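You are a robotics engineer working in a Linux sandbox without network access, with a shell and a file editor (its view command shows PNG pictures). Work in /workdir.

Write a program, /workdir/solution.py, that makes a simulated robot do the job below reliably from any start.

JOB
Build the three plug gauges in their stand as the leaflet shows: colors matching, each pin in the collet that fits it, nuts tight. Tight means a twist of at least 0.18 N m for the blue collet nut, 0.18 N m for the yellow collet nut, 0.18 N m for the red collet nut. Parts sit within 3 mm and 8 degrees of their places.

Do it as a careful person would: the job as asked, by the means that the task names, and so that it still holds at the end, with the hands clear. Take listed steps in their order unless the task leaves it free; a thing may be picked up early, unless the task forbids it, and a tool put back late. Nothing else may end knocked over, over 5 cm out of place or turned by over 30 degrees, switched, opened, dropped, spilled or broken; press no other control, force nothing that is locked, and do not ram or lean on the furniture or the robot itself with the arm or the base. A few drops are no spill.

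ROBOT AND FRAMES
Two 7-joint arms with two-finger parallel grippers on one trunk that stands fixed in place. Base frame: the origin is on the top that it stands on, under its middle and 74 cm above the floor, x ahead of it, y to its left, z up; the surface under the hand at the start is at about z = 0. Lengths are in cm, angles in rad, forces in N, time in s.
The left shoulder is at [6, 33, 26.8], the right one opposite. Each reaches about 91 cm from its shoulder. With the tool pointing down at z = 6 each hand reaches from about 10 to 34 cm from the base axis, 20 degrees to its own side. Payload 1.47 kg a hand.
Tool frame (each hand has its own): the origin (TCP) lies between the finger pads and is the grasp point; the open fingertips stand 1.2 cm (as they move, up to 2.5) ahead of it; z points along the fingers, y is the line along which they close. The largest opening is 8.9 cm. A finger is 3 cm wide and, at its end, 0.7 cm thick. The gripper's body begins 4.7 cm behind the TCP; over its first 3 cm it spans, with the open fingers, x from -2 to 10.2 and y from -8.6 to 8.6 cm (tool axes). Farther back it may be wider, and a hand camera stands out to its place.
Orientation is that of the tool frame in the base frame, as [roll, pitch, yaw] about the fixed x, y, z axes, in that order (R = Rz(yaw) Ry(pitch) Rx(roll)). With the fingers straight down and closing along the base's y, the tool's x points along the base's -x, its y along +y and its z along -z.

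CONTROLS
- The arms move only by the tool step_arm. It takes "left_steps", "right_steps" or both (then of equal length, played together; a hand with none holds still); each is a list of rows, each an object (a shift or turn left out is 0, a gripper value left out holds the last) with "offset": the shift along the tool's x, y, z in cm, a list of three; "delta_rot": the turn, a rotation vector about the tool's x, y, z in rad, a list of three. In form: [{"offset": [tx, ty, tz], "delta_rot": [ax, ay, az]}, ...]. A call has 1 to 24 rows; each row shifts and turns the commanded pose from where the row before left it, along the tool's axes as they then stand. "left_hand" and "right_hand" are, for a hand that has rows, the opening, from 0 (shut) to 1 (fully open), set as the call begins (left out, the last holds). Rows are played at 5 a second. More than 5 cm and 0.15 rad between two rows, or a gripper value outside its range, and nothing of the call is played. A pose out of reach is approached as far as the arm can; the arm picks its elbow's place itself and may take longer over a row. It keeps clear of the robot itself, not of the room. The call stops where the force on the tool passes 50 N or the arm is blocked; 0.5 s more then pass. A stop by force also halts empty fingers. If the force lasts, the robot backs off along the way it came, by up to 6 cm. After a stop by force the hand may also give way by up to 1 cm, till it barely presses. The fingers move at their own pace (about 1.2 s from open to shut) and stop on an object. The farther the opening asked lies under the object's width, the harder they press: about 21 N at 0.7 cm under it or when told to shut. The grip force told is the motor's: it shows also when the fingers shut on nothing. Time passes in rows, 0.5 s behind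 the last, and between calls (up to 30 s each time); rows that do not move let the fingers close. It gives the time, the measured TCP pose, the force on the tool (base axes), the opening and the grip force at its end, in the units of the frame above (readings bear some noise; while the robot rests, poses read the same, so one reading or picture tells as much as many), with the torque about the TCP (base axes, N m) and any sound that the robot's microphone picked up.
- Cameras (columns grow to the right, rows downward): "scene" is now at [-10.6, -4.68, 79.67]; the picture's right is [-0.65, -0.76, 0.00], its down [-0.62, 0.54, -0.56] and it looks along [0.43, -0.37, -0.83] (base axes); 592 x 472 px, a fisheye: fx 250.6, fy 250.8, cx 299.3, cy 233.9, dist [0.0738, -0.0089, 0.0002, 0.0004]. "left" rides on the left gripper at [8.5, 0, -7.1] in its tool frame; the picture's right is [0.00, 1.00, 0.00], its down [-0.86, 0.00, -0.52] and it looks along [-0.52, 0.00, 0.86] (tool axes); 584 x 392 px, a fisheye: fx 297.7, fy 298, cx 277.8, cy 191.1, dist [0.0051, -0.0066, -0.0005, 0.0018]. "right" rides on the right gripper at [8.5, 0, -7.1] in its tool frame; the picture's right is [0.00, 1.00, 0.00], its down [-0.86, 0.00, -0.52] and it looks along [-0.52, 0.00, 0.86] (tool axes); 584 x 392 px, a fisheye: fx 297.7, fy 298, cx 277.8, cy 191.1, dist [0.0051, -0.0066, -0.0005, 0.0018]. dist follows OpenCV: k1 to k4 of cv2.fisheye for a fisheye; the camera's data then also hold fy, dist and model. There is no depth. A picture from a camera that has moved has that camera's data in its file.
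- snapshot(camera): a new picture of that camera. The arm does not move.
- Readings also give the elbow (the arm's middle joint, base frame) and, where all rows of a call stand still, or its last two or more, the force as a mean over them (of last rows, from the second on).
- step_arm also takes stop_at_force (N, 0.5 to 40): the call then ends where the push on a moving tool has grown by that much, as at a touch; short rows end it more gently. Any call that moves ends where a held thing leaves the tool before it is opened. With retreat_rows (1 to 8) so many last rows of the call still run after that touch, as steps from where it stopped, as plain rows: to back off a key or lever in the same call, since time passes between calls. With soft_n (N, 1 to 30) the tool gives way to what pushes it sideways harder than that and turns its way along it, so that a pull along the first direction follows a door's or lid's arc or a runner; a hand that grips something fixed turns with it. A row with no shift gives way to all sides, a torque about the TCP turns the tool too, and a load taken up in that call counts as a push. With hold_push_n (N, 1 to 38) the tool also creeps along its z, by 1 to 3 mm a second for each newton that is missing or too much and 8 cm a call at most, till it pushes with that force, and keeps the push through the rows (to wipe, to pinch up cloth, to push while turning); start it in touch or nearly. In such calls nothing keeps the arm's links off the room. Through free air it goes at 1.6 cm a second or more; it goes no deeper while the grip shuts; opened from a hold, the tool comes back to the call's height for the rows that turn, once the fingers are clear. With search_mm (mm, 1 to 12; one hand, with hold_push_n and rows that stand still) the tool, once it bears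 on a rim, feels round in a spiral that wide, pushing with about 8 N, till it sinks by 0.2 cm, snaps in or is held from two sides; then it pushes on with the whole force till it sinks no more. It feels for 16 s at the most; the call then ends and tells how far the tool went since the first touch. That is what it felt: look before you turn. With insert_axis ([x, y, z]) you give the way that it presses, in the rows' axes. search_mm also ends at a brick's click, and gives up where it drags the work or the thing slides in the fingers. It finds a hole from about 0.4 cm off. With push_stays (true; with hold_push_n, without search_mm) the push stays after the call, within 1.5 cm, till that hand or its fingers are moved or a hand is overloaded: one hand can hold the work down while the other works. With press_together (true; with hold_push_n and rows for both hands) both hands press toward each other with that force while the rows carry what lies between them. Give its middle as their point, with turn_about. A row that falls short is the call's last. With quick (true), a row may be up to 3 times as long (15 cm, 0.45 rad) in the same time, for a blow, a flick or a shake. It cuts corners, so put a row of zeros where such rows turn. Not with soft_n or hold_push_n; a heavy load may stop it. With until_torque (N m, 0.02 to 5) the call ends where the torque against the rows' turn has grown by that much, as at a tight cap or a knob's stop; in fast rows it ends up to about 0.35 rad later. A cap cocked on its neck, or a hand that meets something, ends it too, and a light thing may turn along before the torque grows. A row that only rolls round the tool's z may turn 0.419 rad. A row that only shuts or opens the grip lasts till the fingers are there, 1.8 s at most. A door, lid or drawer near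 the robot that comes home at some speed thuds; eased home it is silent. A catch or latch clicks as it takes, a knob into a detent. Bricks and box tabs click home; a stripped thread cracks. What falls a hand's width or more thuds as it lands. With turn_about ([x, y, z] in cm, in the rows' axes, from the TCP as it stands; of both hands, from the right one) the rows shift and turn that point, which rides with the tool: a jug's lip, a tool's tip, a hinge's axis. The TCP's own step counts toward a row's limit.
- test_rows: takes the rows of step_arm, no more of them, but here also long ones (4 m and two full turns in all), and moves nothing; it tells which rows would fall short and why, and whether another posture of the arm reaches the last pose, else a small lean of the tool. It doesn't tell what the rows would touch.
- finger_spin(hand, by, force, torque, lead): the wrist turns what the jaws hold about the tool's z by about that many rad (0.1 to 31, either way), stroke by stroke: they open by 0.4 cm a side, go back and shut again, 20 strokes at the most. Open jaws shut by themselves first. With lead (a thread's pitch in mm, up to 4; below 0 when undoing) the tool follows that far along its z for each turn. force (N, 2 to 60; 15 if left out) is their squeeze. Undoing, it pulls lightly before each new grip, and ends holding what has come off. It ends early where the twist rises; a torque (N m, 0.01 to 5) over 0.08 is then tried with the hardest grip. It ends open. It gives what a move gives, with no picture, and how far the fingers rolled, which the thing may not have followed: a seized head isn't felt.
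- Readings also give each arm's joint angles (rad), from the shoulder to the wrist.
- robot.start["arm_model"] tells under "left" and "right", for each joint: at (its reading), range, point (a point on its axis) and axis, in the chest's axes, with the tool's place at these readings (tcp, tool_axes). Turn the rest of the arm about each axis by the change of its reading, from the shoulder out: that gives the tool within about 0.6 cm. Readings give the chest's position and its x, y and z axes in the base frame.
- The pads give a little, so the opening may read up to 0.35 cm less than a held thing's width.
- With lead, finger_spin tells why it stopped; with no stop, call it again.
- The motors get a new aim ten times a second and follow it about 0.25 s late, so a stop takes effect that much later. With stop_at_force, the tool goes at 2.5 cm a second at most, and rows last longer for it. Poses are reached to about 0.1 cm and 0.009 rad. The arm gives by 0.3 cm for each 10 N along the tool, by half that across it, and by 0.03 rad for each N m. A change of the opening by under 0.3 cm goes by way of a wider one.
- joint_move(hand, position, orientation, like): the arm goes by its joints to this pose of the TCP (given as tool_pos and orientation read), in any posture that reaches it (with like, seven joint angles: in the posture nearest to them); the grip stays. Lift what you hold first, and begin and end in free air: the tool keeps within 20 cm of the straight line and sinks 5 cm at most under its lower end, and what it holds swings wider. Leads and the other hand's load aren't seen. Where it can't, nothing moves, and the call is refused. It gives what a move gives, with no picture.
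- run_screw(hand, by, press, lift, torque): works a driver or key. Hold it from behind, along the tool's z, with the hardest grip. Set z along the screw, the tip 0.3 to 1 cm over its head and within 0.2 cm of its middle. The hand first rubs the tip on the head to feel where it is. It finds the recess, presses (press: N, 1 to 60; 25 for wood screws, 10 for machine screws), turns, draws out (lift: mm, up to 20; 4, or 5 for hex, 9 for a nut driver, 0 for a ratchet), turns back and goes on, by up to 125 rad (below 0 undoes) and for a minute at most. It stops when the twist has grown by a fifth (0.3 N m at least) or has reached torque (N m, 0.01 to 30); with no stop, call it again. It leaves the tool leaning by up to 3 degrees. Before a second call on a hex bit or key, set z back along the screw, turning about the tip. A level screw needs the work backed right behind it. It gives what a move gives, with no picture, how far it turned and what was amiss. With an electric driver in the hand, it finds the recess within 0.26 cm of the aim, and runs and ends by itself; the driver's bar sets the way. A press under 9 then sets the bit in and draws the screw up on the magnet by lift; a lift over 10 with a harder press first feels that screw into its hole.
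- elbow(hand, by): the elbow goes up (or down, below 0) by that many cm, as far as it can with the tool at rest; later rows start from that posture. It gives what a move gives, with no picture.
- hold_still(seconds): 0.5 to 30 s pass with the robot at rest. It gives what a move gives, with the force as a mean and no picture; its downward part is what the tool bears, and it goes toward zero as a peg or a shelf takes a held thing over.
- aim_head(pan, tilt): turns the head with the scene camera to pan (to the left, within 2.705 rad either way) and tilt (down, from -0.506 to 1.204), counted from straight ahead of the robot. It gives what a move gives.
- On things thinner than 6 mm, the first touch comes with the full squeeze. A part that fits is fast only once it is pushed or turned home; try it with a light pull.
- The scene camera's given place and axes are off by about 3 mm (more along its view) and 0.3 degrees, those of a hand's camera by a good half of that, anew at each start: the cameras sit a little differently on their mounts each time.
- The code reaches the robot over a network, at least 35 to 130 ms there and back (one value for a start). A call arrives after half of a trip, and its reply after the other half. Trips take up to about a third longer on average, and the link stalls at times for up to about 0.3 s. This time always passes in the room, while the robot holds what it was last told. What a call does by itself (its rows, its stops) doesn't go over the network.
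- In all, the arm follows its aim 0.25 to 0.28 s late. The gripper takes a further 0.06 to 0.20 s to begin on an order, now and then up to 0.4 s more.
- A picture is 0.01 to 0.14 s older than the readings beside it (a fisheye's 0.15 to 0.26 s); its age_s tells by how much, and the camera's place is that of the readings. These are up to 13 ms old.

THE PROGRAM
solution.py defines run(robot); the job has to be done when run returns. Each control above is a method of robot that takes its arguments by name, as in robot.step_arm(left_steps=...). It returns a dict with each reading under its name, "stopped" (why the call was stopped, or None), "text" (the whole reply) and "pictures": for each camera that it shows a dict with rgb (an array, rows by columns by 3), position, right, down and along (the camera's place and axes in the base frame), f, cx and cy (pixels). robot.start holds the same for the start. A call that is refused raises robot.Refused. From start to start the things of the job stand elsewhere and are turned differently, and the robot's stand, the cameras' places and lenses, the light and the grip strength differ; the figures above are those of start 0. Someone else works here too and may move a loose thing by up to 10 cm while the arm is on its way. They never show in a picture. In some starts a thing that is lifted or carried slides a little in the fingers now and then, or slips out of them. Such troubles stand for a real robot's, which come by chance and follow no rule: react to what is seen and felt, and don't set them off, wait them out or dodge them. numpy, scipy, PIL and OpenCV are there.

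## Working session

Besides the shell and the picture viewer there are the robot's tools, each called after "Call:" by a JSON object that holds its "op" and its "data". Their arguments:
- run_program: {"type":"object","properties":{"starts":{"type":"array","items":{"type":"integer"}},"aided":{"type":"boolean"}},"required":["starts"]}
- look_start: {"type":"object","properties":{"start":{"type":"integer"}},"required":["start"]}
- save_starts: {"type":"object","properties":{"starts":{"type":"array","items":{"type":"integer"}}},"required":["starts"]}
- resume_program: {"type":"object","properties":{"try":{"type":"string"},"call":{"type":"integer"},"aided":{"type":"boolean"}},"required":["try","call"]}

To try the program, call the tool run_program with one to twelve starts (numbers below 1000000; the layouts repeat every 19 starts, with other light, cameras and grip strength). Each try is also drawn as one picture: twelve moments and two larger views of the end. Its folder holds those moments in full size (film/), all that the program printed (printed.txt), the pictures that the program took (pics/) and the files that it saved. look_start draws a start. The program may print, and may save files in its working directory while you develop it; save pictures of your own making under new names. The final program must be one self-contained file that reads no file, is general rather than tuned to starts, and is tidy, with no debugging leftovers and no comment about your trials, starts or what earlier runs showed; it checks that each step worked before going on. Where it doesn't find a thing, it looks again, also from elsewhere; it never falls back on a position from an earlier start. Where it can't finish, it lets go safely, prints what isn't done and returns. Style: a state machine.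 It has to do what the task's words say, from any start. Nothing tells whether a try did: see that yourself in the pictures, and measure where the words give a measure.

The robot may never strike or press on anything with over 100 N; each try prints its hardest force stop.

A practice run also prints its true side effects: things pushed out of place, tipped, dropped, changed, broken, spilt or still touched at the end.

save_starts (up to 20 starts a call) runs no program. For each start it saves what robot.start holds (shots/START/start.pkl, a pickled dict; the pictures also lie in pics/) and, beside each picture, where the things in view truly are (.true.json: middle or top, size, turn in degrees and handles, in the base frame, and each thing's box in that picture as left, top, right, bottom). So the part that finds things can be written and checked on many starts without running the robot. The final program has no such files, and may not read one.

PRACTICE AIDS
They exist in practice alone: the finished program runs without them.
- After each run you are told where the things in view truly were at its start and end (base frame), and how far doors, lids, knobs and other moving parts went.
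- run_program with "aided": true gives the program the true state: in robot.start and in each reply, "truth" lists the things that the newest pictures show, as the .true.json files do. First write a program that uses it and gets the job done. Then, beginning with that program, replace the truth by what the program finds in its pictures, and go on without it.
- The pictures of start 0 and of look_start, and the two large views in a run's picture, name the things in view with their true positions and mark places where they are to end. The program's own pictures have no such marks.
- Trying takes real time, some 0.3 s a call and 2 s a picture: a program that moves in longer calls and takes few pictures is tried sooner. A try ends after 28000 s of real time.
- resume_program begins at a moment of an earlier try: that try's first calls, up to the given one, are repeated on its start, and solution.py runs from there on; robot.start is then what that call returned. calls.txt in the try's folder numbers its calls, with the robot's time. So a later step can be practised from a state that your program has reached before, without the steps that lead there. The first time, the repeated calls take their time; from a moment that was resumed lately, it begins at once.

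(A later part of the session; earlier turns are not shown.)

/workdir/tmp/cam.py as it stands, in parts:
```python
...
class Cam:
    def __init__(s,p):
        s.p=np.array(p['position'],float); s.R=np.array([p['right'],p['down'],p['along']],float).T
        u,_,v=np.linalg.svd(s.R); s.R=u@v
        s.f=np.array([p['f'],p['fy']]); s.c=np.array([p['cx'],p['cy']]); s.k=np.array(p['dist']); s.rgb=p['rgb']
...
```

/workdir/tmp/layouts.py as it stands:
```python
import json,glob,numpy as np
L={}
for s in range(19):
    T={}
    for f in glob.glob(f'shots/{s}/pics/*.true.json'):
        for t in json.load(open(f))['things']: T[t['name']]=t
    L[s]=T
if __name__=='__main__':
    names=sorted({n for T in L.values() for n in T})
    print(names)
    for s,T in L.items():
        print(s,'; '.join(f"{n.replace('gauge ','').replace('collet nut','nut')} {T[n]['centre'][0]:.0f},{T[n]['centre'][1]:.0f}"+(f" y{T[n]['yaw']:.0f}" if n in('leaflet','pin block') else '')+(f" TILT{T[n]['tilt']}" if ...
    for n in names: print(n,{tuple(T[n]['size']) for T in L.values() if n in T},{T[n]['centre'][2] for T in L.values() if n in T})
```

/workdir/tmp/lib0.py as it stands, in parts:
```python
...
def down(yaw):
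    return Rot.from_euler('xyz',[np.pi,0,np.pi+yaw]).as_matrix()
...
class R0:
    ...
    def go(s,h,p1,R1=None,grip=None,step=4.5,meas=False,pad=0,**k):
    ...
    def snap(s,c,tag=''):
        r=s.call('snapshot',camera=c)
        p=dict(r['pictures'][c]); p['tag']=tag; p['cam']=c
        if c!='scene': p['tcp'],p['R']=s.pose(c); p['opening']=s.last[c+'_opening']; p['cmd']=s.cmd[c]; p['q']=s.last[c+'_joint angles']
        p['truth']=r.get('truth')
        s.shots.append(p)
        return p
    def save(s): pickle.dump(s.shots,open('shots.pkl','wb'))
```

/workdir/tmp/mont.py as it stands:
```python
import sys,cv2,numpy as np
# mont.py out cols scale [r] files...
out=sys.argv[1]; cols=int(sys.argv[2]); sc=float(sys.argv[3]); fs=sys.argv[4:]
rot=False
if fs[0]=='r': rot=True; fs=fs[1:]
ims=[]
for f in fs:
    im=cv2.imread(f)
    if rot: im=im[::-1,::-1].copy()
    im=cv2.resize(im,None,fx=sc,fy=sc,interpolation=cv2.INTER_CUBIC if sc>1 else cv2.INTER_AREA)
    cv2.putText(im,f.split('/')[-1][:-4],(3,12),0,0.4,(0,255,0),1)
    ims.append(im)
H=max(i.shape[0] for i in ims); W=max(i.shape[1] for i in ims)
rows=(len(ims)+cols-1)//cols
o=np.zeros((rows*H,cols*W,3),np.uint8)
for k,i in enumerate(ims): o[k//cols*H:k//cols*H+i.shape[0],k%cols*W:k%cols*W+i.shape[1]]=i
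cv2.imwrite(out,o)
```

View /workdir/tmp/a.png

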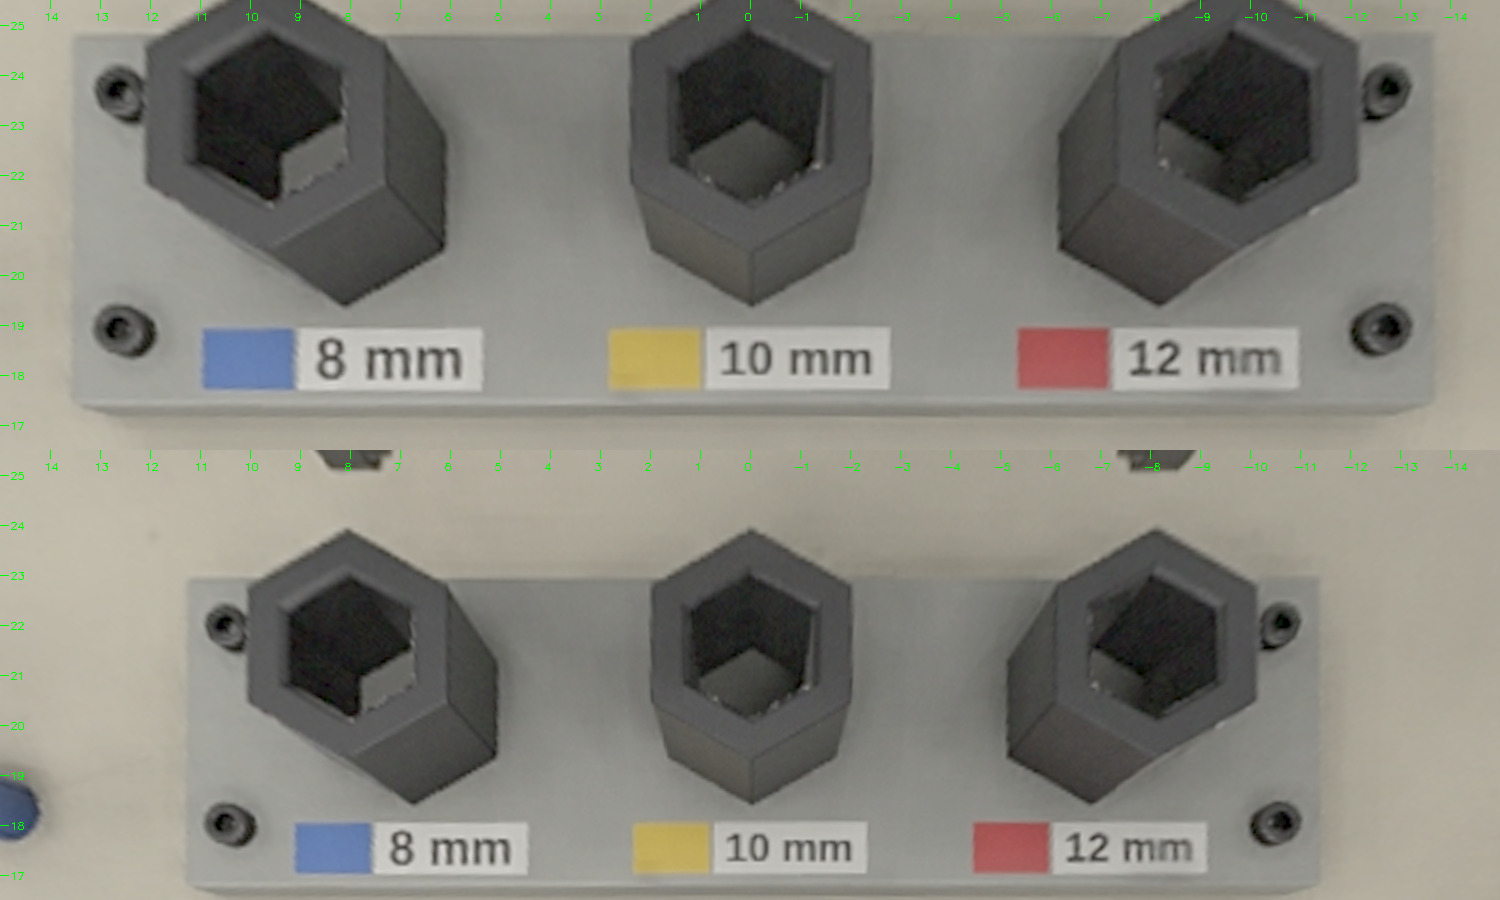

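```bash
cd /workdir
cat tmp/lib0.py > solution.py; cat >> solution.py <<'E'
def run(robot):
    b=R0(robot)
    def look(h,p,R,tag):
        b.go(h,p,R,pad=3); b.snap(h,tag)
    b.go('left',[25,50,32],down(0))
    h='right'
    b.go(h,[22,0,25],down(0))
    for p,y in [([22,0,13],0),([22,0,13],.9),([22,0,13],1.8),([22,0,13],0.5),([22,0,13],-.9),([22,0,13],-1.8),([22,0,13],-2.7),([22,0,13],-1.4),([22,7,9],0),([22,-7,9],0),([27,0,18],0)]:
        look(h,p,down(y),'stand')
    b.go(h,[30,0,20],down(0))
    for y in (0,.9,-.9):
        look(h,[40.4,-4.1,11],down(y),'yellow gauge handle')
    for y in (0,.9,-.9):
        look(h,[30.6,9.8,11 if y else 6],down(y),'red collet'); b.go(h,[30.6,9.8,11])
    b.go(h,[30.6,9.8,14],down(0)); b.go(h,[38.5,-14.8,14],down(0))
    for y in (0,.9,-.9):
        look(h,[38.5,-14.8,9 if y else 5],down(y),'yellow collet nut'); b.go(h,[38.5,-14.8,9])
    b.go(h,[38.5,-14.8,14],down(0))
    for y in (0,.9,1.6):
        look(h,[27,-31.6,11],down(y),'pins')
    b.go(h,[30,-31.6,30],down(0)); b.go(h,[25,-50,32],down(0))
    h='left'
    b.go(h,[25,20,30],down(0)); b.go(h,[22,0,25],down(0))
    for p,y in [([22,0,13],0),([22,0,13],.9),([22,0,13],1.8),([22,0,13],0.5),([22,0,13],-.9),([22,0,13],-1.8),([22,0,13],-1.),([22,7,9],0),([22,-7,9],0),([27,0,18],0)]:
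        look(h,p,down(y),'stand')
    b.go(h,[32.5,17.4,18],down(0))
    for y in (0,.9,-.9):
        look(h,[32.5,17.4,11],down(y),'blue gauge handle')
    b.go(h,[32.5,17.4,25],down(0))
    for g in [1,.6,.3,0]:
        b.go(h,[32.5,17.4,25],grip=g,pad=6); b.snap(h,'grip')
    b.save()
E
mkdir -p src; cat > src/10_geometry.py <<'E'
# ----------------------------------------------------------------------------
# Geometry: poses, the fisheye camera and convex solids
# ----------------------------------------------------------------------------

def unit(v):
    v = np.asarray(v, float)
    return v / (np.linalg.norm(v, axis=-1, keepdims=True) + 1e-12)


def wrap(angle, period=2 * np.pi):
    return (angle + period / 2) % period - period / 2


def turn(x=0.0, y=0.0, z=0.0):
    """Rotation matrix of a rotation vector."""
    return Rotation.from_rotvec([x, y, z]).as_matrix()


def rotvec(matrix):
    return Rotation.from_matrix(matrix).as_rotvec()


class Pose:
    """A rigid frame: position p (cm) and axes R."""

    def __init__(self, p=(0, 0, 0), R=None):
        self.p = np.array(p, float)
        self.R = np.eye(3) if R is None else np.array(R, float)

    def __matmul__(self, other):
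        return Pose(self.p + self.R @ other.p, self.R @ other.R)

    def inverse(self):
        return Pose(-self.R.T @ self.p, self.R.T)

    def apply(self, points):
        return np.asarray(points, float) @ self.R.T + self.p

    def local(self, points):
        return (np.asarray(points, float) - self.p) @ self.R

    def shifted(self, x=0.0, y=0.0, z=0.0):
        return Pose(self.p + [x, y, z], self.R)

    def at_height(self, z):
        return Pose([self.p[0], self.p[1], z], self.R)

    def nudged(self, step):
        """Shifted by step[:3] and turned by step[3:], along the parent's axes."""
        return Pose(self.p + step[:3], turn(*step[3:]) @ self.R)

    @property
    def yaw(self):
        """Heading, taken from the y axis so that it also serves for a tool."""
        return np.arctan2(-self.R[0, 1], self.R[1, 1])


def upright(x, y, z=0.0, yaw=0.0):
    return Pose([x, y, z], turn(z=yaw))


def tool_down(x, y, z, yaw=0.0, lean=0.0):
    """Fingers down; at yaw 0 the camera is on the robot's side and looks ahead."""
    return Pose([x, y, z], turn(z=yaw) @ np.diag([-1.0, 1.0, -1.0]) @ turn(y=lean))


class View:
    """A picture and the fisheye camera that took it."""

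    def __init__(self, picture, pose=None):
        self.rgb = np.ascontiguousarray(picture["rgb"]).astype(np.float32)
        axes = np.array([picture["right"], picture["down"], picture["along"]], float).T
        self.pose = pose or Pose(picture["position"], Rotation.from_matrix(axes).as_matrix())
        self.focal = np.array([picture["f"], picture.get("fy", picture["f"])], float)
        self.centre = np.array([picture["cx"], picture["cy"]], float)
        self.fisheye = picture.get("model") == "fisheye"
        self.dist = np.array(picture["dist"][:4], float) if self.fisheye else np.zeros(4)
        self.size = np.array(self.rgb.shape[1::-1])
        self.blockers = []

    def _stretch(self, angle):
        if not self.fisheye:
            return np.tan(np.minimum(angle, 1.5)) / angle
        a, k = angle * angle, self.dist
        return 1 + a * (k[0] + a * (k[1] + a * (k[2] + a * k[3])))

    def project(self, points, pose=None):
        q = (pose or self.pose).local(points)
        radius = np.hypot(q[..., 0], q[..., 1]) + 1e-9
        angle = np.arctan2(radius, q[..., 2])
        scale = angle * self._stretch(angle) / radius
        return q[..., :2] * scale[..., None] * self.focal + self.centre

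    def rays(self, pixels):
        m = (np.asarray(pixels, float) - self.centre) / self.focal
        radius = np.linalg.norm(m, axis=-1) + 1e-9
        angle = radius if self.fisheye else np.arctan(radius)
        for _ in range(6 * self.fisheye):
            angle = radius / self._stretch(angle)
        side = m * (np.sin(angle) / radius)[..., None]
        return np.concatenate([side, np.cos(angle)[..., None]], -1) @ self.pose.R.T

    def on_level(self, pixels, z):
        rays = self.rays(pixels)
        return self.pose.p + rays * ((z - self.pose.p[2]) / np.minimum(rays[..., 2], -1e-3))[..., None]

    def inside(self, pixels, margin=3):
        within = np.all((pixels >= margin) & (pixels <= self.size - 1 - margin), axis=-1)
        return within & (np.linalg.norm((pixels - self.centre) / self.focal, axis=-1) < 1.03)

    def sample(self, image, pixels):
        flat = np.asarray(pixels, np.float32).reshape(-1, pixels.shape[-2], 2)
        values = cv2.remap(image, flat[..., 0], flat[..., 1], cv2.INTER_LINEAR,
                           borderMode=cv2.BORDER_REPLICATE)
        return values.reshape(pixels.shape[:-1] + image.shape[2:])

    def hidden(self, points):
        """Which points lie behind one of the known blockers."""
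        result = np.zeros(len(points), bool)
        for pose, solids in self.blockers:
            eye, local = pose.local(self.pose.p), pose.local(points)
            for solid in solids:
                result |= solid.entry(eye, local) < 0.995
        return result


class Solid:
    """The convex body between two rings of corners, both anticlockwise from above."""

    def __init__(self, low, high):
        low, high = np.array(low, float), np.array(high, float)
        n = len(low)
        ring, after = np.arange(n), (np.arange(n) + 1) % n
        sides = unit(np.cross(low[after] - low, high - low))
        cap = unit(np.cross(low[1] - low[0], low[2] - low[1]))
        self.corners = np.vstack([low, high])
        self.normals = np.vstack([sides, -cap, cap])
        self.offsets = np.sum(self.normals * np.vstack([low, low[0], high[0]]), axis=1)
        self.starts = np.vstack([low, high, low[after]])
        self.ends = np.vstack([low[after], high[after], high[after]])
        self.faces = np.column_stack([np.tile(ring, 3), np.r_[[n] * n, [n + 1] * n, after]])

    def contour(self, eye, spacing):
        """Points on the outline as seen from eye, and the outward direction at each."""
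        facing = self.normals @ eye > self.offsets
        edges = np.flatnonzero(facing[self.faces[:, 0]] != facing[self.faces[:, 1]])
        points, along, index = points_along(self.starts[edges], self.ends[edges], spacing)
        outward = unit(np.cross(along, points - eye))
        side = np.sum(outward * self.normals[self.faces[edges][index]].sum(axis=1), axis=1)
        return points, outward * np.sign(side)[:, None], along

    def entry(self, eye, points):
        """Where the ray from eye (0) through each point (1) enters; inf if it misses."""
        slope = (points - eye) @ self.normals.T
        reach = (self.offsets - self.normals @ eye) / np.where(np.abs(slope) < 1e-9, 1e-9, slope)
        enter = np.where(slope < 0, reach, 0.0).max(axis=1)
        leave = np.where(slope >= 0, reach, np.inf).min(axis=1)
        return np.where(enter < leave, enter, np.inf)

    def distance(self, points):
        """How far the points are outside (a little too low near the edges)."""
        return (points @ self.normals.T - self.offsets).max(axis=-1)


def points_along(starts, ends, spacing):
    """Evenly spread points on segments, their directions and the segment of each."""
    counts = np.maximum(1, np.round(np.linalg.norm(ends - starts, axis=1) / spacing)).astype(int)
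    index = np.repeat(np.arange(len(starts)), counts)
    share = (np.arange(len(index)) - np.repeat(np.cumsum(counts) - counts, counts) + 0.5) / counts[index]
    return starts[index] + (ends - starts)[index] * share[:, None], unit(ends - starts)[index], index


def ring(width, z, sides=32, at=(0, 0)):
    """A regular polygon, `width` across its flats, with a corner on the x axis."""
    angles = np.arange(sides) * 2 * np.pi / sides
    radius = width / 2 / np.cos(np.pi / sides) ** (1 if sides < 12 else 0.67)
    return np.column_stack([at[0] + radius * np.cos(angles), at[1] + radius * np.sin(angles), np.full(sides, z)])


def column(width, z0, z1, sides=32, at=(0, 0), top_width=None):
    return Solid(ring(width, z0, sides, at), ring(top_width or width, z1, sides, at))


def rectangle(x0, x1, y0, y1, z):
    return np.array([[x0, y0, z], [x1, y0, z], [x1, y1, z], [x0, y1, z]], float)


def box(x0, x1, y0, y1, z0, z1):
    return Solid(rectangle(x0, x1, y0, y1, z0), rectangle(x0, x1, y0, y1, z1))
E
cat > src/00_head.py <<'E'
"""Builds the three plug gauges in their stand, in the order of the leaflet."""

import itertools

import cv2
import numpy as np
from scipy import ndimage
from scipy.spatial.transform import Rotation
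E
```

```text
(no output)
```

Call:
{"op": "run_program", "data": {"starts": [9]}}

```text
start 9: the program ran to its end; ended at 131 s after 98 calls; force stops 0; side effects: none; picture: runs/005_start9/film.png
truly, at the start (base frame, cm): blue gauge handle middle [32.5, 17.4, 4.1], turned -13.0 degrees; blue collet middle [19.5, 18.9, 1.5], turned -153.0 degrees; thin gauge pin middle [25.5, -36.1, 3.7], turned -96.0 degrees; yellow gauge handle middle [40.4, -4.1, 4.1], turned -89.0 degrees; yellow collet middle [6.0, 22.4, 1.5], turned -31.0 degrees; medium gauge pin middle [26.4, -27.1, 3.7], turned -96.0 degrees; red gauge handle middle [22.0, 27.0, 4.1], turned -29.0 degrees; red collet middle [30.6, 9.8, 1.5], turned -60.0 degrees; thick gauge pin middle [25.9, -31.6, 3.7], turned -96.0 degrees; blue collet nut middle [39.4, -37.0, 1.2], turned -54.0 degrees; yellow collet nut middle [38.5, -14.8, 1.2], turned 60.0 degrees; red collet nut middle [16.5, -21.2, 1.2], turned -15.0 degrees; leaflet middle [54.5, -6.2, 13.3], turned -89.0 degrees; pin block middle [25.9, -31.6, 1.3], turned -96.0 degrees; mug middle [57.5, 45.0, 4.8], turned 50.0 degrees; calculator middle [56.5, -42.0, 1.0], turned -104.0 degrees
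truly, at the end (base frame, cm): blue gauge handle middle [32.5, 17.4, 4.1], turned -13.0 degrees; blue collet middle [19.5, 18.9, 1.5], turned -153.0 degrees; thin gauge pin middle [25.5, -36.1, 3.7], turned -96.0 degrees; yellow gauge handle middle [40.4, -4.1, 4.1], turned -89.0 degrees; yellow collet middle [6.0, 22.4, 1.5], turned -31.0 degrees; medium gauge pin middle [26.4, -27.1, 3.7], turned -96.0 degrees; red gauge handle middle [22.0, 27.0, 4.1], turned -29.0 degrees; red collet middle [30.6, 9.8, 1.5], turned -60.0 degrees; thick gauge pin middle [25.9, -31.6, 3.7], turned -96.0 degrees; blue collet nut middle [39.4, -37.0, 1.2], turned -54.0 degrees; yellow collet nut middle [38.5, -14.8, 1.2], turned 60.0 degrees; red collet nut middle [16.5, -21.2, 1.2], turned -15.0 degrees; pin block middle [25.9, -31.6, 1.3], turned -96.0 degrees; leaflet middle [54.5, -6.2, 13.3], turned -89.0 degrees; mug middle [57.5, 45.0, 4.8], turned 50.0 degrees
 76.5
go right [ 30.  -31.6  30. ] err [-0.57 -1.53 -0.19] [0.005 0.004 0.561] F [-0.3, -0.4, 0.1] o 8.84 0.1 t 79.5
go right [ 25. -50.  32.] err [-9.11  3.72  0.1 ] [-0.003 -0.003  0.559] F [-0.2, 0.0, -0.6] o 8.84 0.0 t 81.1
go left [25. 20. 30.] err [-0.32 -0.27  0.27] [-0.002 -0.     0.   ] F [-0.2, 0.5, -0.3] o 8.86 0.2 t 83.2
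go left [22.  0. 25.] err [-0.09  0.17  0.03] [-0.006 -0.     0.   ] F [-0.4, -0.1, 0.1] o 8.86 0.0 t 84.8
go left [22.  0. 13.] err [-0.07  0.04  0.06] [0.001 0.    0.001] F [-0.2, 1.1, 0.2] o 8.86 0.0 t 86.5
go left [22.  0. 13.] err [-0.05 -0.06  0.06] [ 0.001 -0.    -0.001] F [0.3, 0.2, 0.1] o 8.86 0.0 t 89.1
go left [22.  0. 13.] err [ 0.01 -0.14  0.  ] [-0.003 -0.002 -0.002] F [-0.7, -0.6, 0.5] o 8.86 0.0 t 91.7
go left [22.  0. 13.] err [-0.01 -0.03  0.01] [ 0.002 -0.    -0.003] F [-0.1, 0.9, 0.4] o 8.86 0.0 t 94.9
go left [22.  0. 13.] err [ 0.01 -0.    0.11] [ 0.002 -0.002 -0.001] F [0.1, -0.3, 0.0] o 8.86 0.1 t 98.1
go left [22.  0. 13.] err [ 0.08 -0.09  0.01] [ 0.004  0.002 -0.002] F [0.2, 0.2, -0.5] o 8.86 0.0 t 100.7
go left [22.  0. 13.] err [ 0.01 -0.08 -0.07] [-0.001  0.002 -0.003] F [-0.2, -0.6, 0.6] o 8.86 0.1 t 103.1
go left [22.  7.  9.] err [-0.33 -0.08  0.03] [-0.     0.    -0.002] F [0.3, 0.2, 0.2] o 8.86 0.1 t 105.9
go left [22. -7.  9.] err [-0.13 -0.45  0.06] [-0.     0.    -0.002] F [-0.1, 0.2, -0.6] o 8.86 0.1 t 107.9
go left [27.  0. 18.] err [-0.03  0.15  0.02] [-0.     0.    -0.002] F [-0.5, 0.0, -1.0] o 8.86 0.1 t 109.7
go left [32.5 17.4 18. ] err [-0.14  0.11  0.15] [ 0.002 -0.    -0.002] F [0.1, -0.2, -0.1] o 8.86 0.2 t 111.5
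go left [32.5 17.4 11. ] err [-0.28  0.23 -0.07] [-0.     0.    -0.002] F [-0.4, -0.9, 0.5] o 8.86 0.1 t 113.0
go left [32.5 17.4 11. ] err [-0.05  0.04  0.05] [-0.002  0.    -0.004] F [-0.6, -1.1, 0.4] o 8.86 0.1 t 115.6
go left [32.5 17.4 11. ] err [0.   0.   0.01] [ 0.004 -0.002 -0.001] F [-0.4, 0.1, 0.2] o 8.86 0.1 t 119.4
go left [32.5 17.4 25. ] err [ 0.1  -0.27  0.1 ] [ 0.004  0.004 -0.002] F [-0.7, 0.0, 0.2] o 8.86 0.1 t 121.4
go left [32.5 17.4 25. ] err [ 0.11 -0.29 -0.01] [ 0.002 -0.002  0.002] F [-0.4, 0.4, -0.2] o 8.86 0.0 t 123.4
go left [32.5 17.4 25. ] err [ 0.1  -0.29 -0.01] [ 0.002 -0.002  0.002] F [-0.3, -0.3, -0.1] o 5.29 0.1 t 126.0
go left [32.5 17.4 25. ] err [ 0.1  -0.29 -0.02] [ 0.002 -0.002  0.002] F [0.8, 0.0, -0.2] o 2.67 0.1 t 128.6
go left [32.5 17.4 25. ] err [ 0.1  -0.29 -0.02] [ 0.002 -0.002  0.002] F [0.4, -0.9, 0.3] o 0.02 22.5 t 131.2
```

```bash
cd /workdir; cat > tmp/dev.py <<'E'
import glob,sys,pickle,numpy as np
np.set_printoptions(precision=3,suppress=True,linewidth=200)
for _f in sorted(glob.glob('/workdir/src/*.py')):
    exec(compile(open(_f).read(),_f,'exec'))
def zoom(view,X,half=45,sc=5,gamma=0.7,pts=None):
    u,v=view.project(np.array(X,float)); 
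    M=np.array([[sc,0,(half-u)*sc],[0,sc,(half-v)*sc]],float)
    im=cv2.warpAffine(view.rgb,M,(2*half*sc,2*half*sc),flags=cv2.INTER_CUBIC)
    im=((np.clip(im,0,255)/255)**gamma*255).astype(np.uint8)[:,:,::-1].copy()
    if pts is not None:
        for q in pts: 
            a=M@np.r_[q,1]; cv2.circle(im,(int(a[0]*16),int(a[1]*16)),14,(0,255,0),-1,cv2.LINE_AA,4)
    return im[::-1,::-1].copy()
def grid(ims,cols,out='/workdir/tmp/a.png'):
    H=max(i.shape[0] for i in ims); W=max(i.shape[1] for i in ims)
    o=np.zeros(((len(ims)+cols-1)//cols*H,cols*W,3),np.uint8)
    for k,i in enumerate(ims): o[k//cols*H:k//cols*H+i.shape[0],k%cols*W:k%cols*W+i.shape[1]]=i
    cv2.imwrite(out,o)
E
python3 - <<'E'
exec(open('tmp/dev.py').read())
S=pickle.load(open('runs/005_start9/shots.pkl','rb'))
print([(i,s['tag']) for i,s in enumerate(S) if s['tag']!='stand'])
V=[View(s) for s in S]
grid([zoom(V[11],[40.4,-4.1,4.8],56,4),zoom(V[33],[32.5,17.4,4.8],56,4),zoom(V[14],[30.6,9.8,1.5],37,6),zoom(V[17],[38.5,-14.8,1.2],45,5),zoom(V[20],[25.9,-31.6,4.5],56,4),zoom(V[11],[40.4,-4.1,7.3],28,8)],3)
E
```

```text
[(11, 'yellow gauge handle'), (12, 'yellow gauge handle'), (13, 'yellow gauge handle'), (14, 'red collet'), (15, 'red collet'), (16, 'red collet'), (17, 'yellow collet nut'), (18, 'yellow collet nut'), (19, 'yellow collet nut'), (20, 'pins'), (21, 'pins'), (22, 'pins'), (33, 'blue gauge handle'), (34, 'blue gauge handle'), (35, 'blue gauge handle'), (36, 'grip'), (37, 'grip'), (38, 'grip'), (39, 'grip')]
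```

View /workdir/tmp/a.png

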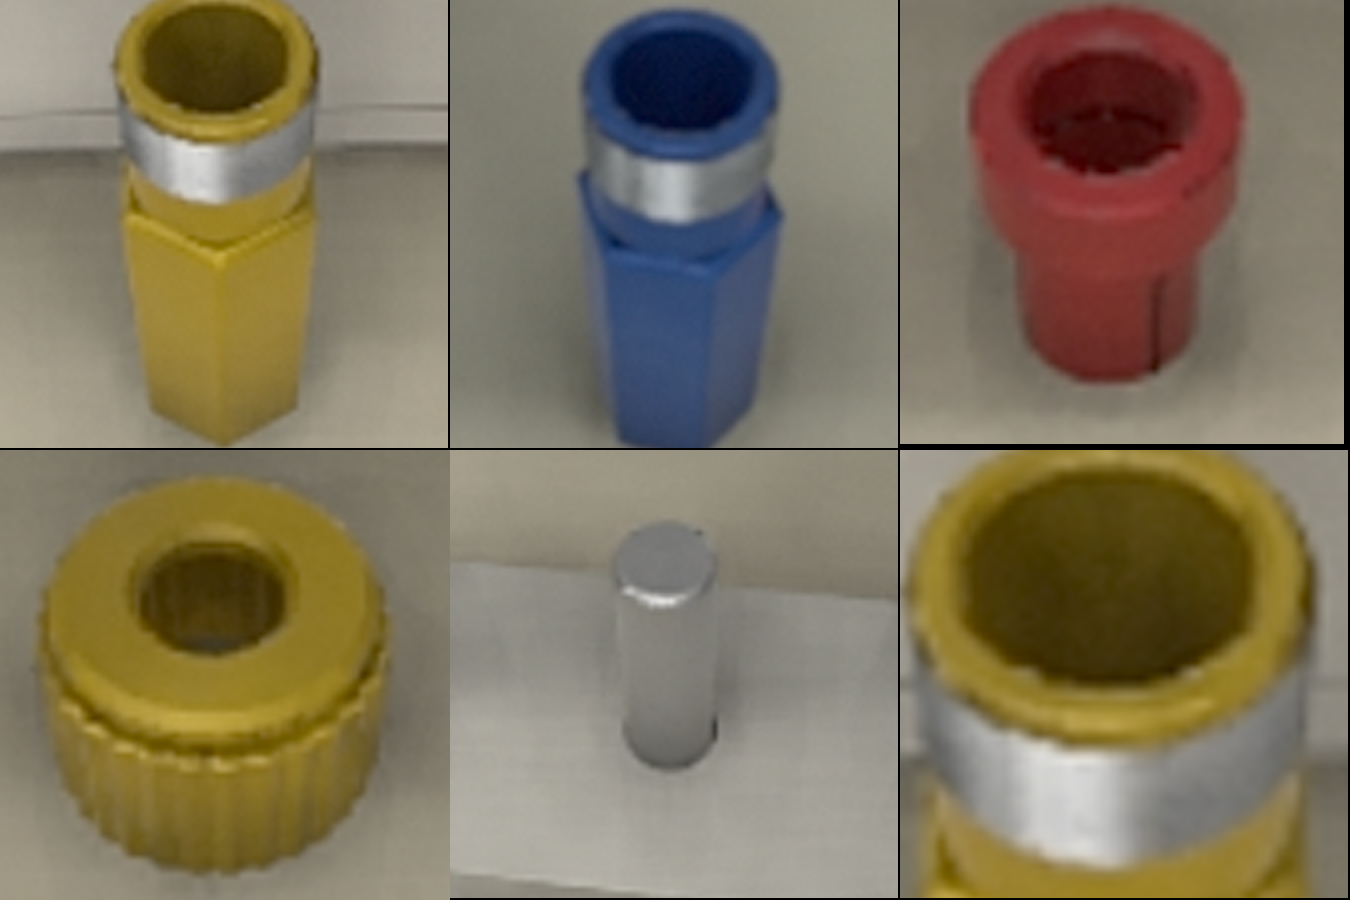

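```bash
cd /workdir; cat > src/20_outline.py <<'E'


# ----------------------------------------------------------------------------
# Fitting the outline of a known shape to the edges in pictures
# ----------------------------------------------------------------------------

class Shape:
    """Solids whose joint outline shows, and flat polygons that show on their tops."""

    def __init__(self, solids, marks=(), plain=(), spacing=0.15):
        self.solids, self.marks, self.plain = list(solids), list(marks), list(plain)
        self.spacing = spacing
        self.body = self.solids + self.plain

    def edges(self, eye):
        """Visible edge points, their outward directions and their tangents."""
        found = []
        for solid in self.solids:
            points, outward, along = solid.contour(eye, self.spacing)
            keep = np.ones(len(points), bool)
            for other in self.body:
                if other is not solid:
                    entry = other.entry(eye, points + 0.03 * outward)
                    keep &= np.isinf(entry) if other in self.solids else entry > 0.995
            found.append((points[keep], outward[keep], along[keep]))
        for mark in self.marks:
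            if eye[2] > mark[0, 2]:
                points, along, _ = points_along(mark, np.roll(mark, -1, axis=0), self.spacing)
                keep = np.all([solid.entry(eye, points) > 0.995 for solid in self.body], axis=0)
                found.append((points[keep], np.cross(along[keep], [0, 0, 1]), along[keep]))
        return [np.vstack(part) for part in zip(*found)]


class Edges:
    """The edges of one picture that lie next to a shape's projected outline."""

    def __init__(self, view, camera, shape, pose, reach):
        points, outward, along = shape.edges(pose.local(camera.p))
        world = pose.apply(points)
        pixels = view.project(world, camera)
        self.total = len(points)
        keep = view.inside(pixels, reach + 2) & ~view.hidden(world)
        points, outward, along, pixels = points[keep], outward[keep], along[keep], pixels[keep]
        tangent = view.project(pose.apply(points + 0.02 * along), camera) - pixels
        normal = unit(tangent[:, ::-1] * [1, -1])
        beside = view.project(pose.apply(points + 0.02 * outward), camera) - pixels
        normal *= np.sign(np.sum(normal * beside, axis=1))[:, None]
        self.points, self.normal = points, normal
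        self.pixels, self.weight = pixels, np.zeros(len(points))
        if len(points):
            self._search(view, reach)

    def _search(self, view, reach):
        steps = np.arange(-reach - 1, reach + 1.01, 0.5)
        line = self.pixels[:, None] + steps[:, None] * self.normal[:, None]
        aside = self.normal[:, None, ::-1] * [1, -1]
        profile = sum(view.sample(view.rgb, line + k * aside) for k in (-1, 0, 1)) / 3
        slope = np.linalg.norm(profile[:, 2:] - profile[:, :-2], axis=2)
        slope = ndimage.gaussian_filter1d(slope, 0.8, axis=1, mode="nearest")
        left, mid, right = slope[:, :-2], slope[:, 1:-1], slope[:, 2:]
        where = steps[2:-2]
        score = mid * ((mid > left) & (mid >= right)) * np.exp(-0.5 * (where / reach) ** 2)
        rows, best = np.arange(len(score)), score.argmax(axis=1)
        a, b, c = left[rows, best], mid[rows, best], right[rows, best]
        shift = where[best] + 0.25 * np.clip((c - a) / np.maximum(2 * b - a - c, 1e-6), -1, 1)
        self.pixels = self.pixels + shift[:, None] * self.normal
        self.weight = (score[rows, best] > 0) * np.clip((b - 2.0) / 8.0, 0, 1)

    def misfit(self, view, camera, pose):
        return np.sum((view.project(pose.apply(self.points), camera) - self.pixels) * self.normal, axis=1)


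class Fit:
    """Adjusts parameters, about zero with the given spread, till outlines meet edges.

    arrange(parameters) lists (view, camera pose, shape, shape pose).
    """

    def __init__(self, arrange, spread, reaches=(4, 3, 2, 2), start=None):
        spread = np.r_[spread, 0.3]  # the last one: pixels by which blur fattens a shape
        x = np.r_[np.zeros(len(spread) - 1) if start is None else start, 0.0]
        for reach in reaches:
            edges = [Edges(*item, reach) for item in arrange(x[:-1])]
            trust = np.concatenate([e.weight for e in edges])

            def misfit(x):
                return x[-1] + np.concatenate([e.misfit(view, camera, pose) for e, (view, camera, _, pose)
                                               in zip(edges, arrange(x[:-1]))])

            error = misfit(x)
            slopes = np.column_stack([(misfit(x + step) - error) * 1e3 for step in np.diag(spread) / 1e3])
            step = np.zeros(len(x))
            for width in (reach, reach / 2, reach / 4):
                weight = trust / (1 + ((error + slopes @ step) / width) ** 2) ** 2
                normal = slopes.T @ (slopes * weight[:, None]) + np.eye(len(x))
                step = -np.linalg.solve(normal, slopes.T @ (weight * error) + x / spread)
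            x = x + step * spread
        error = misfit(x)
        self.x, self.edges, self.error = x[:-1], edges, error
        self.deviation = (np.sqrt(np.diag(np.linalg.inv(normal))) * spread)[:-1]
        self.support = float(np.sum(trust * (np.abs(error) < 0.8))) / max(len(error), 1)
        self.seen = len(error) / max(sum(e.total for e in edges), 1)
E
cat > tmp/dims.py <<'E'
exec(open('tmp/dev.py').read())
from scipy.optimize import least_squares
from scipy.spatial import cKDTree
S=pickle.load(open('runs/005_start9/shots.pkl','rb'))
V=[View(s) for s in S]
def stand(d):
    pitch,zp,zt,w,x0,x1,a,b,c,e=d
    sol=[column(w,zp,zt,6,(0,k*pitch)) for k in(-1,0,1)]
    marks=[rectangle(x0,x1,k*pitch+a,k*pitch+b,zp+.02) for k in(-1,0,1)]+[rectangle(x0,x1,k*pitch+c,k*pitch+e,zp+.02) for k in(-1,0,1)]
    return Shape(sol,marks,spacing=0.3)
d=np.array([8,1.1,3.7,4,-3.8,-2.6,-2.8,.85,1.0,2.8])
def dimfit(items_of,d,it=2):
    for _ in range(it):
        E=[Edges(*i,2) for i in items_of(d)]
        def res(d):
            out=[]
            for e,(v,c,sh,p) in zip(E,items_of(d)):
                pts,o,al=sh.edges(p.local(c.p)); uv=v.project(p.apply(pts),c)
                j=cKDTree(uv).query(e.pixels)[1]
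                t=unit(v.project(p.apply(pts[j]+.02*al[j]),c)-uv[j]); n=t[:,::-1]*[1,-1]; n*=np.sign(np.sum(n*e.normal,1))[:,None]
                out.append(np.sum((uv[j]-e.pixels)*n,1)*e.weight)
            return np.concatenate(out)
        r=least_squares(res,d,loss='cauchy',f_scale=.4,diff_step=None,x_scale=.1,jac=lambda d:np.column_stack([(res(d+s)-res(d-s))/.02 for s in np.eye(len(d))*.01]),max_nfev=8); d=r.x
    return d,np.median(np.abs(r.fun))
NOM=Pose([8.5,0,-7.1],np.array([[0,1,0],[-.8566,0,-.516],[-.516,0,.8566]]).T)
NOM.R=Rotation.from_matrix(NOM.R).as_matrix()
def tool(i,src):
    return Pose(S[i]['tcp'],S[i]['R']) if src=='tool' else V[i].pose@NOM.inverse()
if __name__=='__main__':
  X={}
  for it in range(2):
    for h,idx in (('right',range(11)),('left',range(23,33))):
        for src in ('tool','cam'):
            sh=stand(d)
            def arr(x): return [(V[i],tool(i,src)@NOM.nudged(x[3:9]),sh,upright(21.6+x[0],x[1],0,x[2])) for i in idx]
            f=Fit(arr,[1,1,.05,.2,.2,.2,.004,.004,.004],(6,5,4,3,2,2)); X[h,src]=f.x
            print(h,src,f.x,f.support,np.median(np.abs(f.error)),np.array([np.median(np.abs(e.misfit(v,c,p))) for e,(v,c,_,p) in zip(f.edges,arr(f.x))]))
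    def items(q):
        sh=stand(q[:10]); out=[]
        for k,(h,idx) in enumerate((('right',range(0,11,2)),('left',range(23,33,2)))):
            x=X[h,'cam']+np.r_[q[10+5*k:12+5*k],0,q[12+5*k:15+5*k],0,0,0]
            out+=[(V[i],tool(i,'cam')@NOM.nudged(x[3:9]),sh,upright(21.6+x[0],x[1],0,x[2])) for i in idx]
        return out
    q,m=dimfit(items,np.r_[d,np.zeros(10)],1); d=q[:10]; print(q,m)
E
time python3 tmp/dims.py
```

```text
right tool [-0.135  0.005 -0.002  0.065 -0.104  0.144 -0.002 -0.006 -0.001] 0.6832683812792056 0.5310081946422789 [0.552 0.64  0.494 0.575 0.594 0.532 0.472 0.602 0.558 0.547 0.522]
right cam [-0.077 -0.027 -0.003  0.04  -0.146  0.156 -0.004 -0.004  0.001] 0.6847147493280916 0.5502440658472538 [0.532 0.646 0.593 0.61  0.574 0.472 0.393 0.59  0.555 0.635 0.538]
left tool [-0.131  0.011  0.001  0.087  0.03  -0.166  0.001 -0.006 -0.002] 0.6836238283498849 0.5222942505653256 [0.653 0.583 0.47  0.62  0.639 0.663 0.639 0.67  0.626 0.586]
left cam [-0.161 -0.062 -0.001  0.105  0.002 -0.201 -0.002 -0.005  0.001] 0.6960175140328152 0.4901959820947761 [0.592 0.641 0.571 0.642 0.63  0.596 0.638 0.667 0.709 0.548]
[ 8.004  1.07   3.656  3.981 -3.902 -2.697 -2.717  0.895  0.938  2.788  0.032  0.007  0.021  0.011  0.002  0.044 -0.     0.011  0.004  0.   ] 0.1788619215106884
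right tool [-0.099  0.012 -0.001  0.039 -0.085  0.134 -0.002 -0.004 -0.001] 0.9616589631059097 0.1669944242135574 [0.168 0.187 0.218 0.206 0.169 0.141 0.248 0.185 0.113 0.109 0.108]
right cam [-0.044 -0.02  -0.     0.051 -0.146  0.149 -0.004 -0.004 -0.   ] 0.95887756752721 0.14602821801538163 [0.223 0.106 0.223 0.126 0.158 0.152 0.186 0.195 0.111 0.103 0.127]
left tool [-0.093  0.009  0.002  0.069  0.039 -0.177  0.001 -0.004 -0.002] 0.953389322169202 0.2001985636460446 [0.202 0.264 0.295 0.147 0.182 0.223 0.182 0.223 0.166 0.159]
left cam [-0.124 -0.059 -0.001  0.12   0.021 -0.2   -0.002 -0.005  0.001] 0.9566524255973737 0.17802503506068595 [0.148 0.147 0.233 0.193 0.143 0.191 0.195 0.206 0.191 0.13 ]
[ 8.003  1.068  3.655  3.982 -3.903 -2.7   -2.71   0.9    0.944  2.792  0.001 -0.001 -0.003  0.002  0.003  0.007 -0.004 -0.003 -0.001 -0.003] 0.15539874083338176
real	0m8.836s
user	0m9.416s
sys	0m0.240s
```

```bash
cd /workdir; cat > tmp/dims2.py <<'E'
__name__='x'
exec(open('tmp/dims.py').read())
sh=stand([8,1.0,3.6,4.0,-3.9,-2.7,-2.7,.9,.95,2.8]); M={}
for h,idx in (('right',range(11)),('left',range(23,33))):
    def arr(x): return [(V[i],tool(i,'cam')@NOM.nudged(x[3:9]),sh,upright(21.6+x[0],x[1],0,x[2])) for i in idx]
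    f=Fit(arr,[1,1,.05,.2,.2,.2,.004,.004,.004],(6,5,4,3,2,2)); M[h]=NOM.nudged(f.x[3:9]); print(h,f.x,f.deviation)
def cam(i): return tool(i,'cam')@M[S[i]['cam']]
def handle(d):
    w,h,wn,wt,t0,t1,H,b=d
    return Shape([column(w,0,h,6),column(wn,h,t0),column(wt,t0,t1),column(wt,t1,H,top_width=wt-.15)],[ring(b,H+.001)],spacing=.1)
def collet(d):
    ws,h,wh,H,b=d
    return Shape([column(ws,0,h),column(wh,h,H)],[ring(b,H+.001)],spacing=.1)
def nut(d):
    w,h,wt,H,b=d
    return Shape([column(w,0,h),column(w-.1,h,H,top_width=wt)],[ring(b,H+.001)],spacing=.1)
ims=[]
for name,mk,d0,idx,xy,yaw,half in [('handle',handle,[2.4,6.2,2.1,2.2,7,8,8.2,1.65],[11,12,13],(40.4,-4.1),-89+90,62),('handle',handle,[2.4,6.2,2.1,2.2,7,8,8.2,1.65],[33,34,35],(32.5,17.4),-13+90,62),
   ('collet',collet,[1.6,2.2,2.1,2.9,1.3],[14,15,16],(30.6,9.8),0,31),('nut',nut,[3.2,1.9,2.8,2.3,1.2],[17,18,19],(38.5,-14.8),0,42)]:
    d=np.array(d0,float)
    f=Fit(lambda x:[(V[i],cam(i),mk(d),upright(xy[0]+x[0],xy[1]+x[1],0,np.radians(yaw)+x[2])) for i in idx],[.3,.3,.1 if name=='handle' else 1e-4])
    n=len(d)
    items=lambda q:[(V[i],cam(i),mk(q[:n]),upright(xy[0]+q[n],xy[1]+q[n+1],0,np.radians(yaw)+f.x[2])) for i in idx]
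    q,m=dimfit(items,np.r_[d,f.x[:2]],3); print(name,f.x,f.support,q,m)
    for v,c,s_,p in items(q)[:2]:
        v.pose=c; ims.append(zoom(v,p.p+[0,0,4.6 if name=='handle' else 1.4],half,round(186/half),pts=v.project(p.apply(s_.edges(p.local(c.p))[0][::2]))))
grid(ims,4)
E
time python3 tmp/dims2.py
```

```text
right [-0.044 -0.023 -0.     0.048 -0.152  0.211 -0.005 -0.003 -0.001] [0.002 0.002 0.001 0.01  0.013 0.007 0.001 0.001 0.001]
left [-0.123 -0.063 -0.     0.116  0.017 -0.139 -0.002 -0.005  0.001] [0.003 0.003 0.001 0.012 0.015 0.008 0.001 0.001 0.001]
handle [ 0.077 -0.031 -0.002] 0.6313280945141779 [ 2.384  5.673  1.516  2.287  6.878  7.875  8.119  1.874  0.076 -0.032] 0.23048491780526775
handle [-0.066 -0.013 -0.013] 0.5774769708436522 [ 2.362  6.539  1.659  2.261  7.257  7.845  8.137  1.86  -0.067 -0.017] 0.1976969708849789
collet [0.051 0.015 0.   ] 0.5668149625874002 [1.605 1.899 2.075 2.642 1.237 0.084 0.014] 0.2110404786870711
nut [ 0.044 -0.005  0.   ] 0.43708708876863533 [3.192 1.584 2.856 1.996 1.312 0.104 0.006] 0.30845959065105105
real	0m9.782s
user	0m9.710s
sys	0m0.265s
```

View /workdir/tmp/a.png

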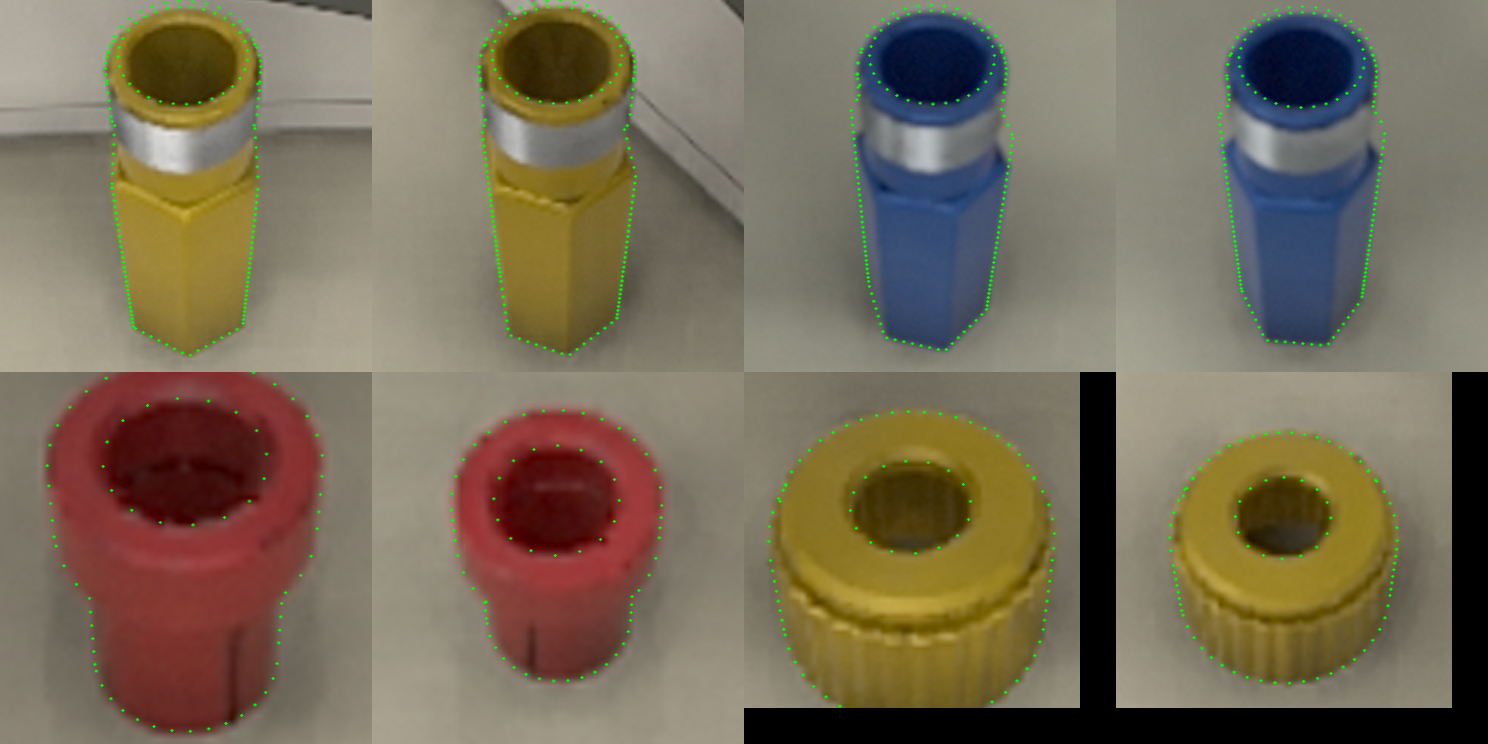

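```bash
cd /workdir; sed -i 's/sh=stand(\[8,1.0,3.6/sh=stand([8,1.2,3.8/' tmp/dims2.py; python3 - <<'E'
s=open('/workdir/tmp/dims2.py').read()
s=s[:s.index('def handle')]+'''
class Sh2(Shape):
    def edges(self,eye):
        a=Shape(self.solids,spacing=.1).edges(eye); out=[a]
        for m in self.marks:
            p,al,_=points_along(m,np.roll(m,-1,0),.1); out.append((p,np.cross(al,[0,0,1]),al))
        return [np.vstack(x) for x in zip(*out)]
def handle(d):
    w,h,wt,t1,H,b,zb,z0=d
    return Sh2([column(w,z0,h,6),column(wt,h,t1),column(wt,t1,H,top_width=wt-.2)],[ring(b,zb)])
def collet(d):
    ws,h,wh,H,b,zb,z0=d
    return Sh2([column(ws,z0,h),column(wh,h,H)],[ring(b,zb)])
def nut(d):
    w,h,wt,H,b,zb,z0=d
    return Sh2([column(w,z0,h),column(w-.1,h,H,top_width=wt)],[ring(b,zb)])
ims=[]
for name,mk,d0,idx,xy,yaw,half in [('handle',handle,[2.4,5.9,2.2,8.1,8.2,1.65,8.1,0],[11,12,13],(40.4,-4.1),-89+90,62),('handle',handle,[2.4,5.9,2.2,8.1,8.2,1.65,8.1,0],[33,34,35],(32.5,17.4),-13+90,62),
   ('collet',collet,[1.6,2.2,2.1,2.85,1.25,2.8,0],[14,15,16],(30.6,9.8),0,37),('nut',nut,[3.2,1.9,2.8,2.3,1.3,2.2,0],[17,18,19],(38.5,-14.8),0,46)]:
    d=np.array(d0,float)
    f=Fit(lambda x:[(V[i],cam(i),mk(d),upright(xy[0]+x[0],xy[1]+x[1],0,np.radians(yaw)+x[2])) for i in idx],[.3,.3,.1 if name=='handle' else 1e-4])
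    n=len(d)
    items=lambda q:[(V[i],cam(i),mk(q[:n]),upright(xy[0]+q[n],xy[1]+q[n+1],0,np.radians(yaw)+f.x[2])) for i in idx]
    q,m=dimfit(items,np.r_[d,f.x[:2]],3); print(name,f.x,f.support,q,m)
    for v,c,s_,p in items(q)[:2]:
        v.pose=c; ims.append(zoom(v,p.p+[0,0,4.6 if name=='handle' else 1.4],half,round(186/half),pts=v.project(p.apply(s_.edges(p.local(c.p))[0][::2]))))
grid(ims,4)
'''
open('/workdir/tmp/dims2.py','w').write(s)
E
python3 tmp/dims2.py
```

```text
right [-0.044 -0.023 -0.     0.048 -0.152  0.011 -0.005 -0.003 -0.001] [0.002 0.003 0.001 0.01  0.013 0.007 0.001 0.001 0.001]
left [-0.123 -0.062 -0.     0.116  0.017 -0.338 -0.002 -0.005  0.001] [0.003 0.003 0.001 0.012 0.015 0.008 0.001 0.001 0.001]
handle [ 0.1   -0.037 -0.013] 0.7673490028681718 [ 2.377  5.803  2.289  8.075  8.218  1.633  8.126  0.134  0.078 -0.032] 0.22881169787949343
handle [-0.038 -0.017  0.016] 0.7629429511873147 [ 2.347  5.883  2.276  8.037  8.21   1.609  8.14   0.147 -0.066 -0.022] 0.19322732520917069
collet [ 0.1    0.017 -0.   ] 0.916208408496998 [1.574 2.049 2.055 2.866 1.239 2.814 0.1   0.091 0.015] 0.14477556165828714
nut [ 0.116  0.005 -0.   ] 0.8631500524118406 [3.131 1.874 2.82  2.211 1.313 2.187 0.041 0.114 0.008] 0.23496823617118057
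```

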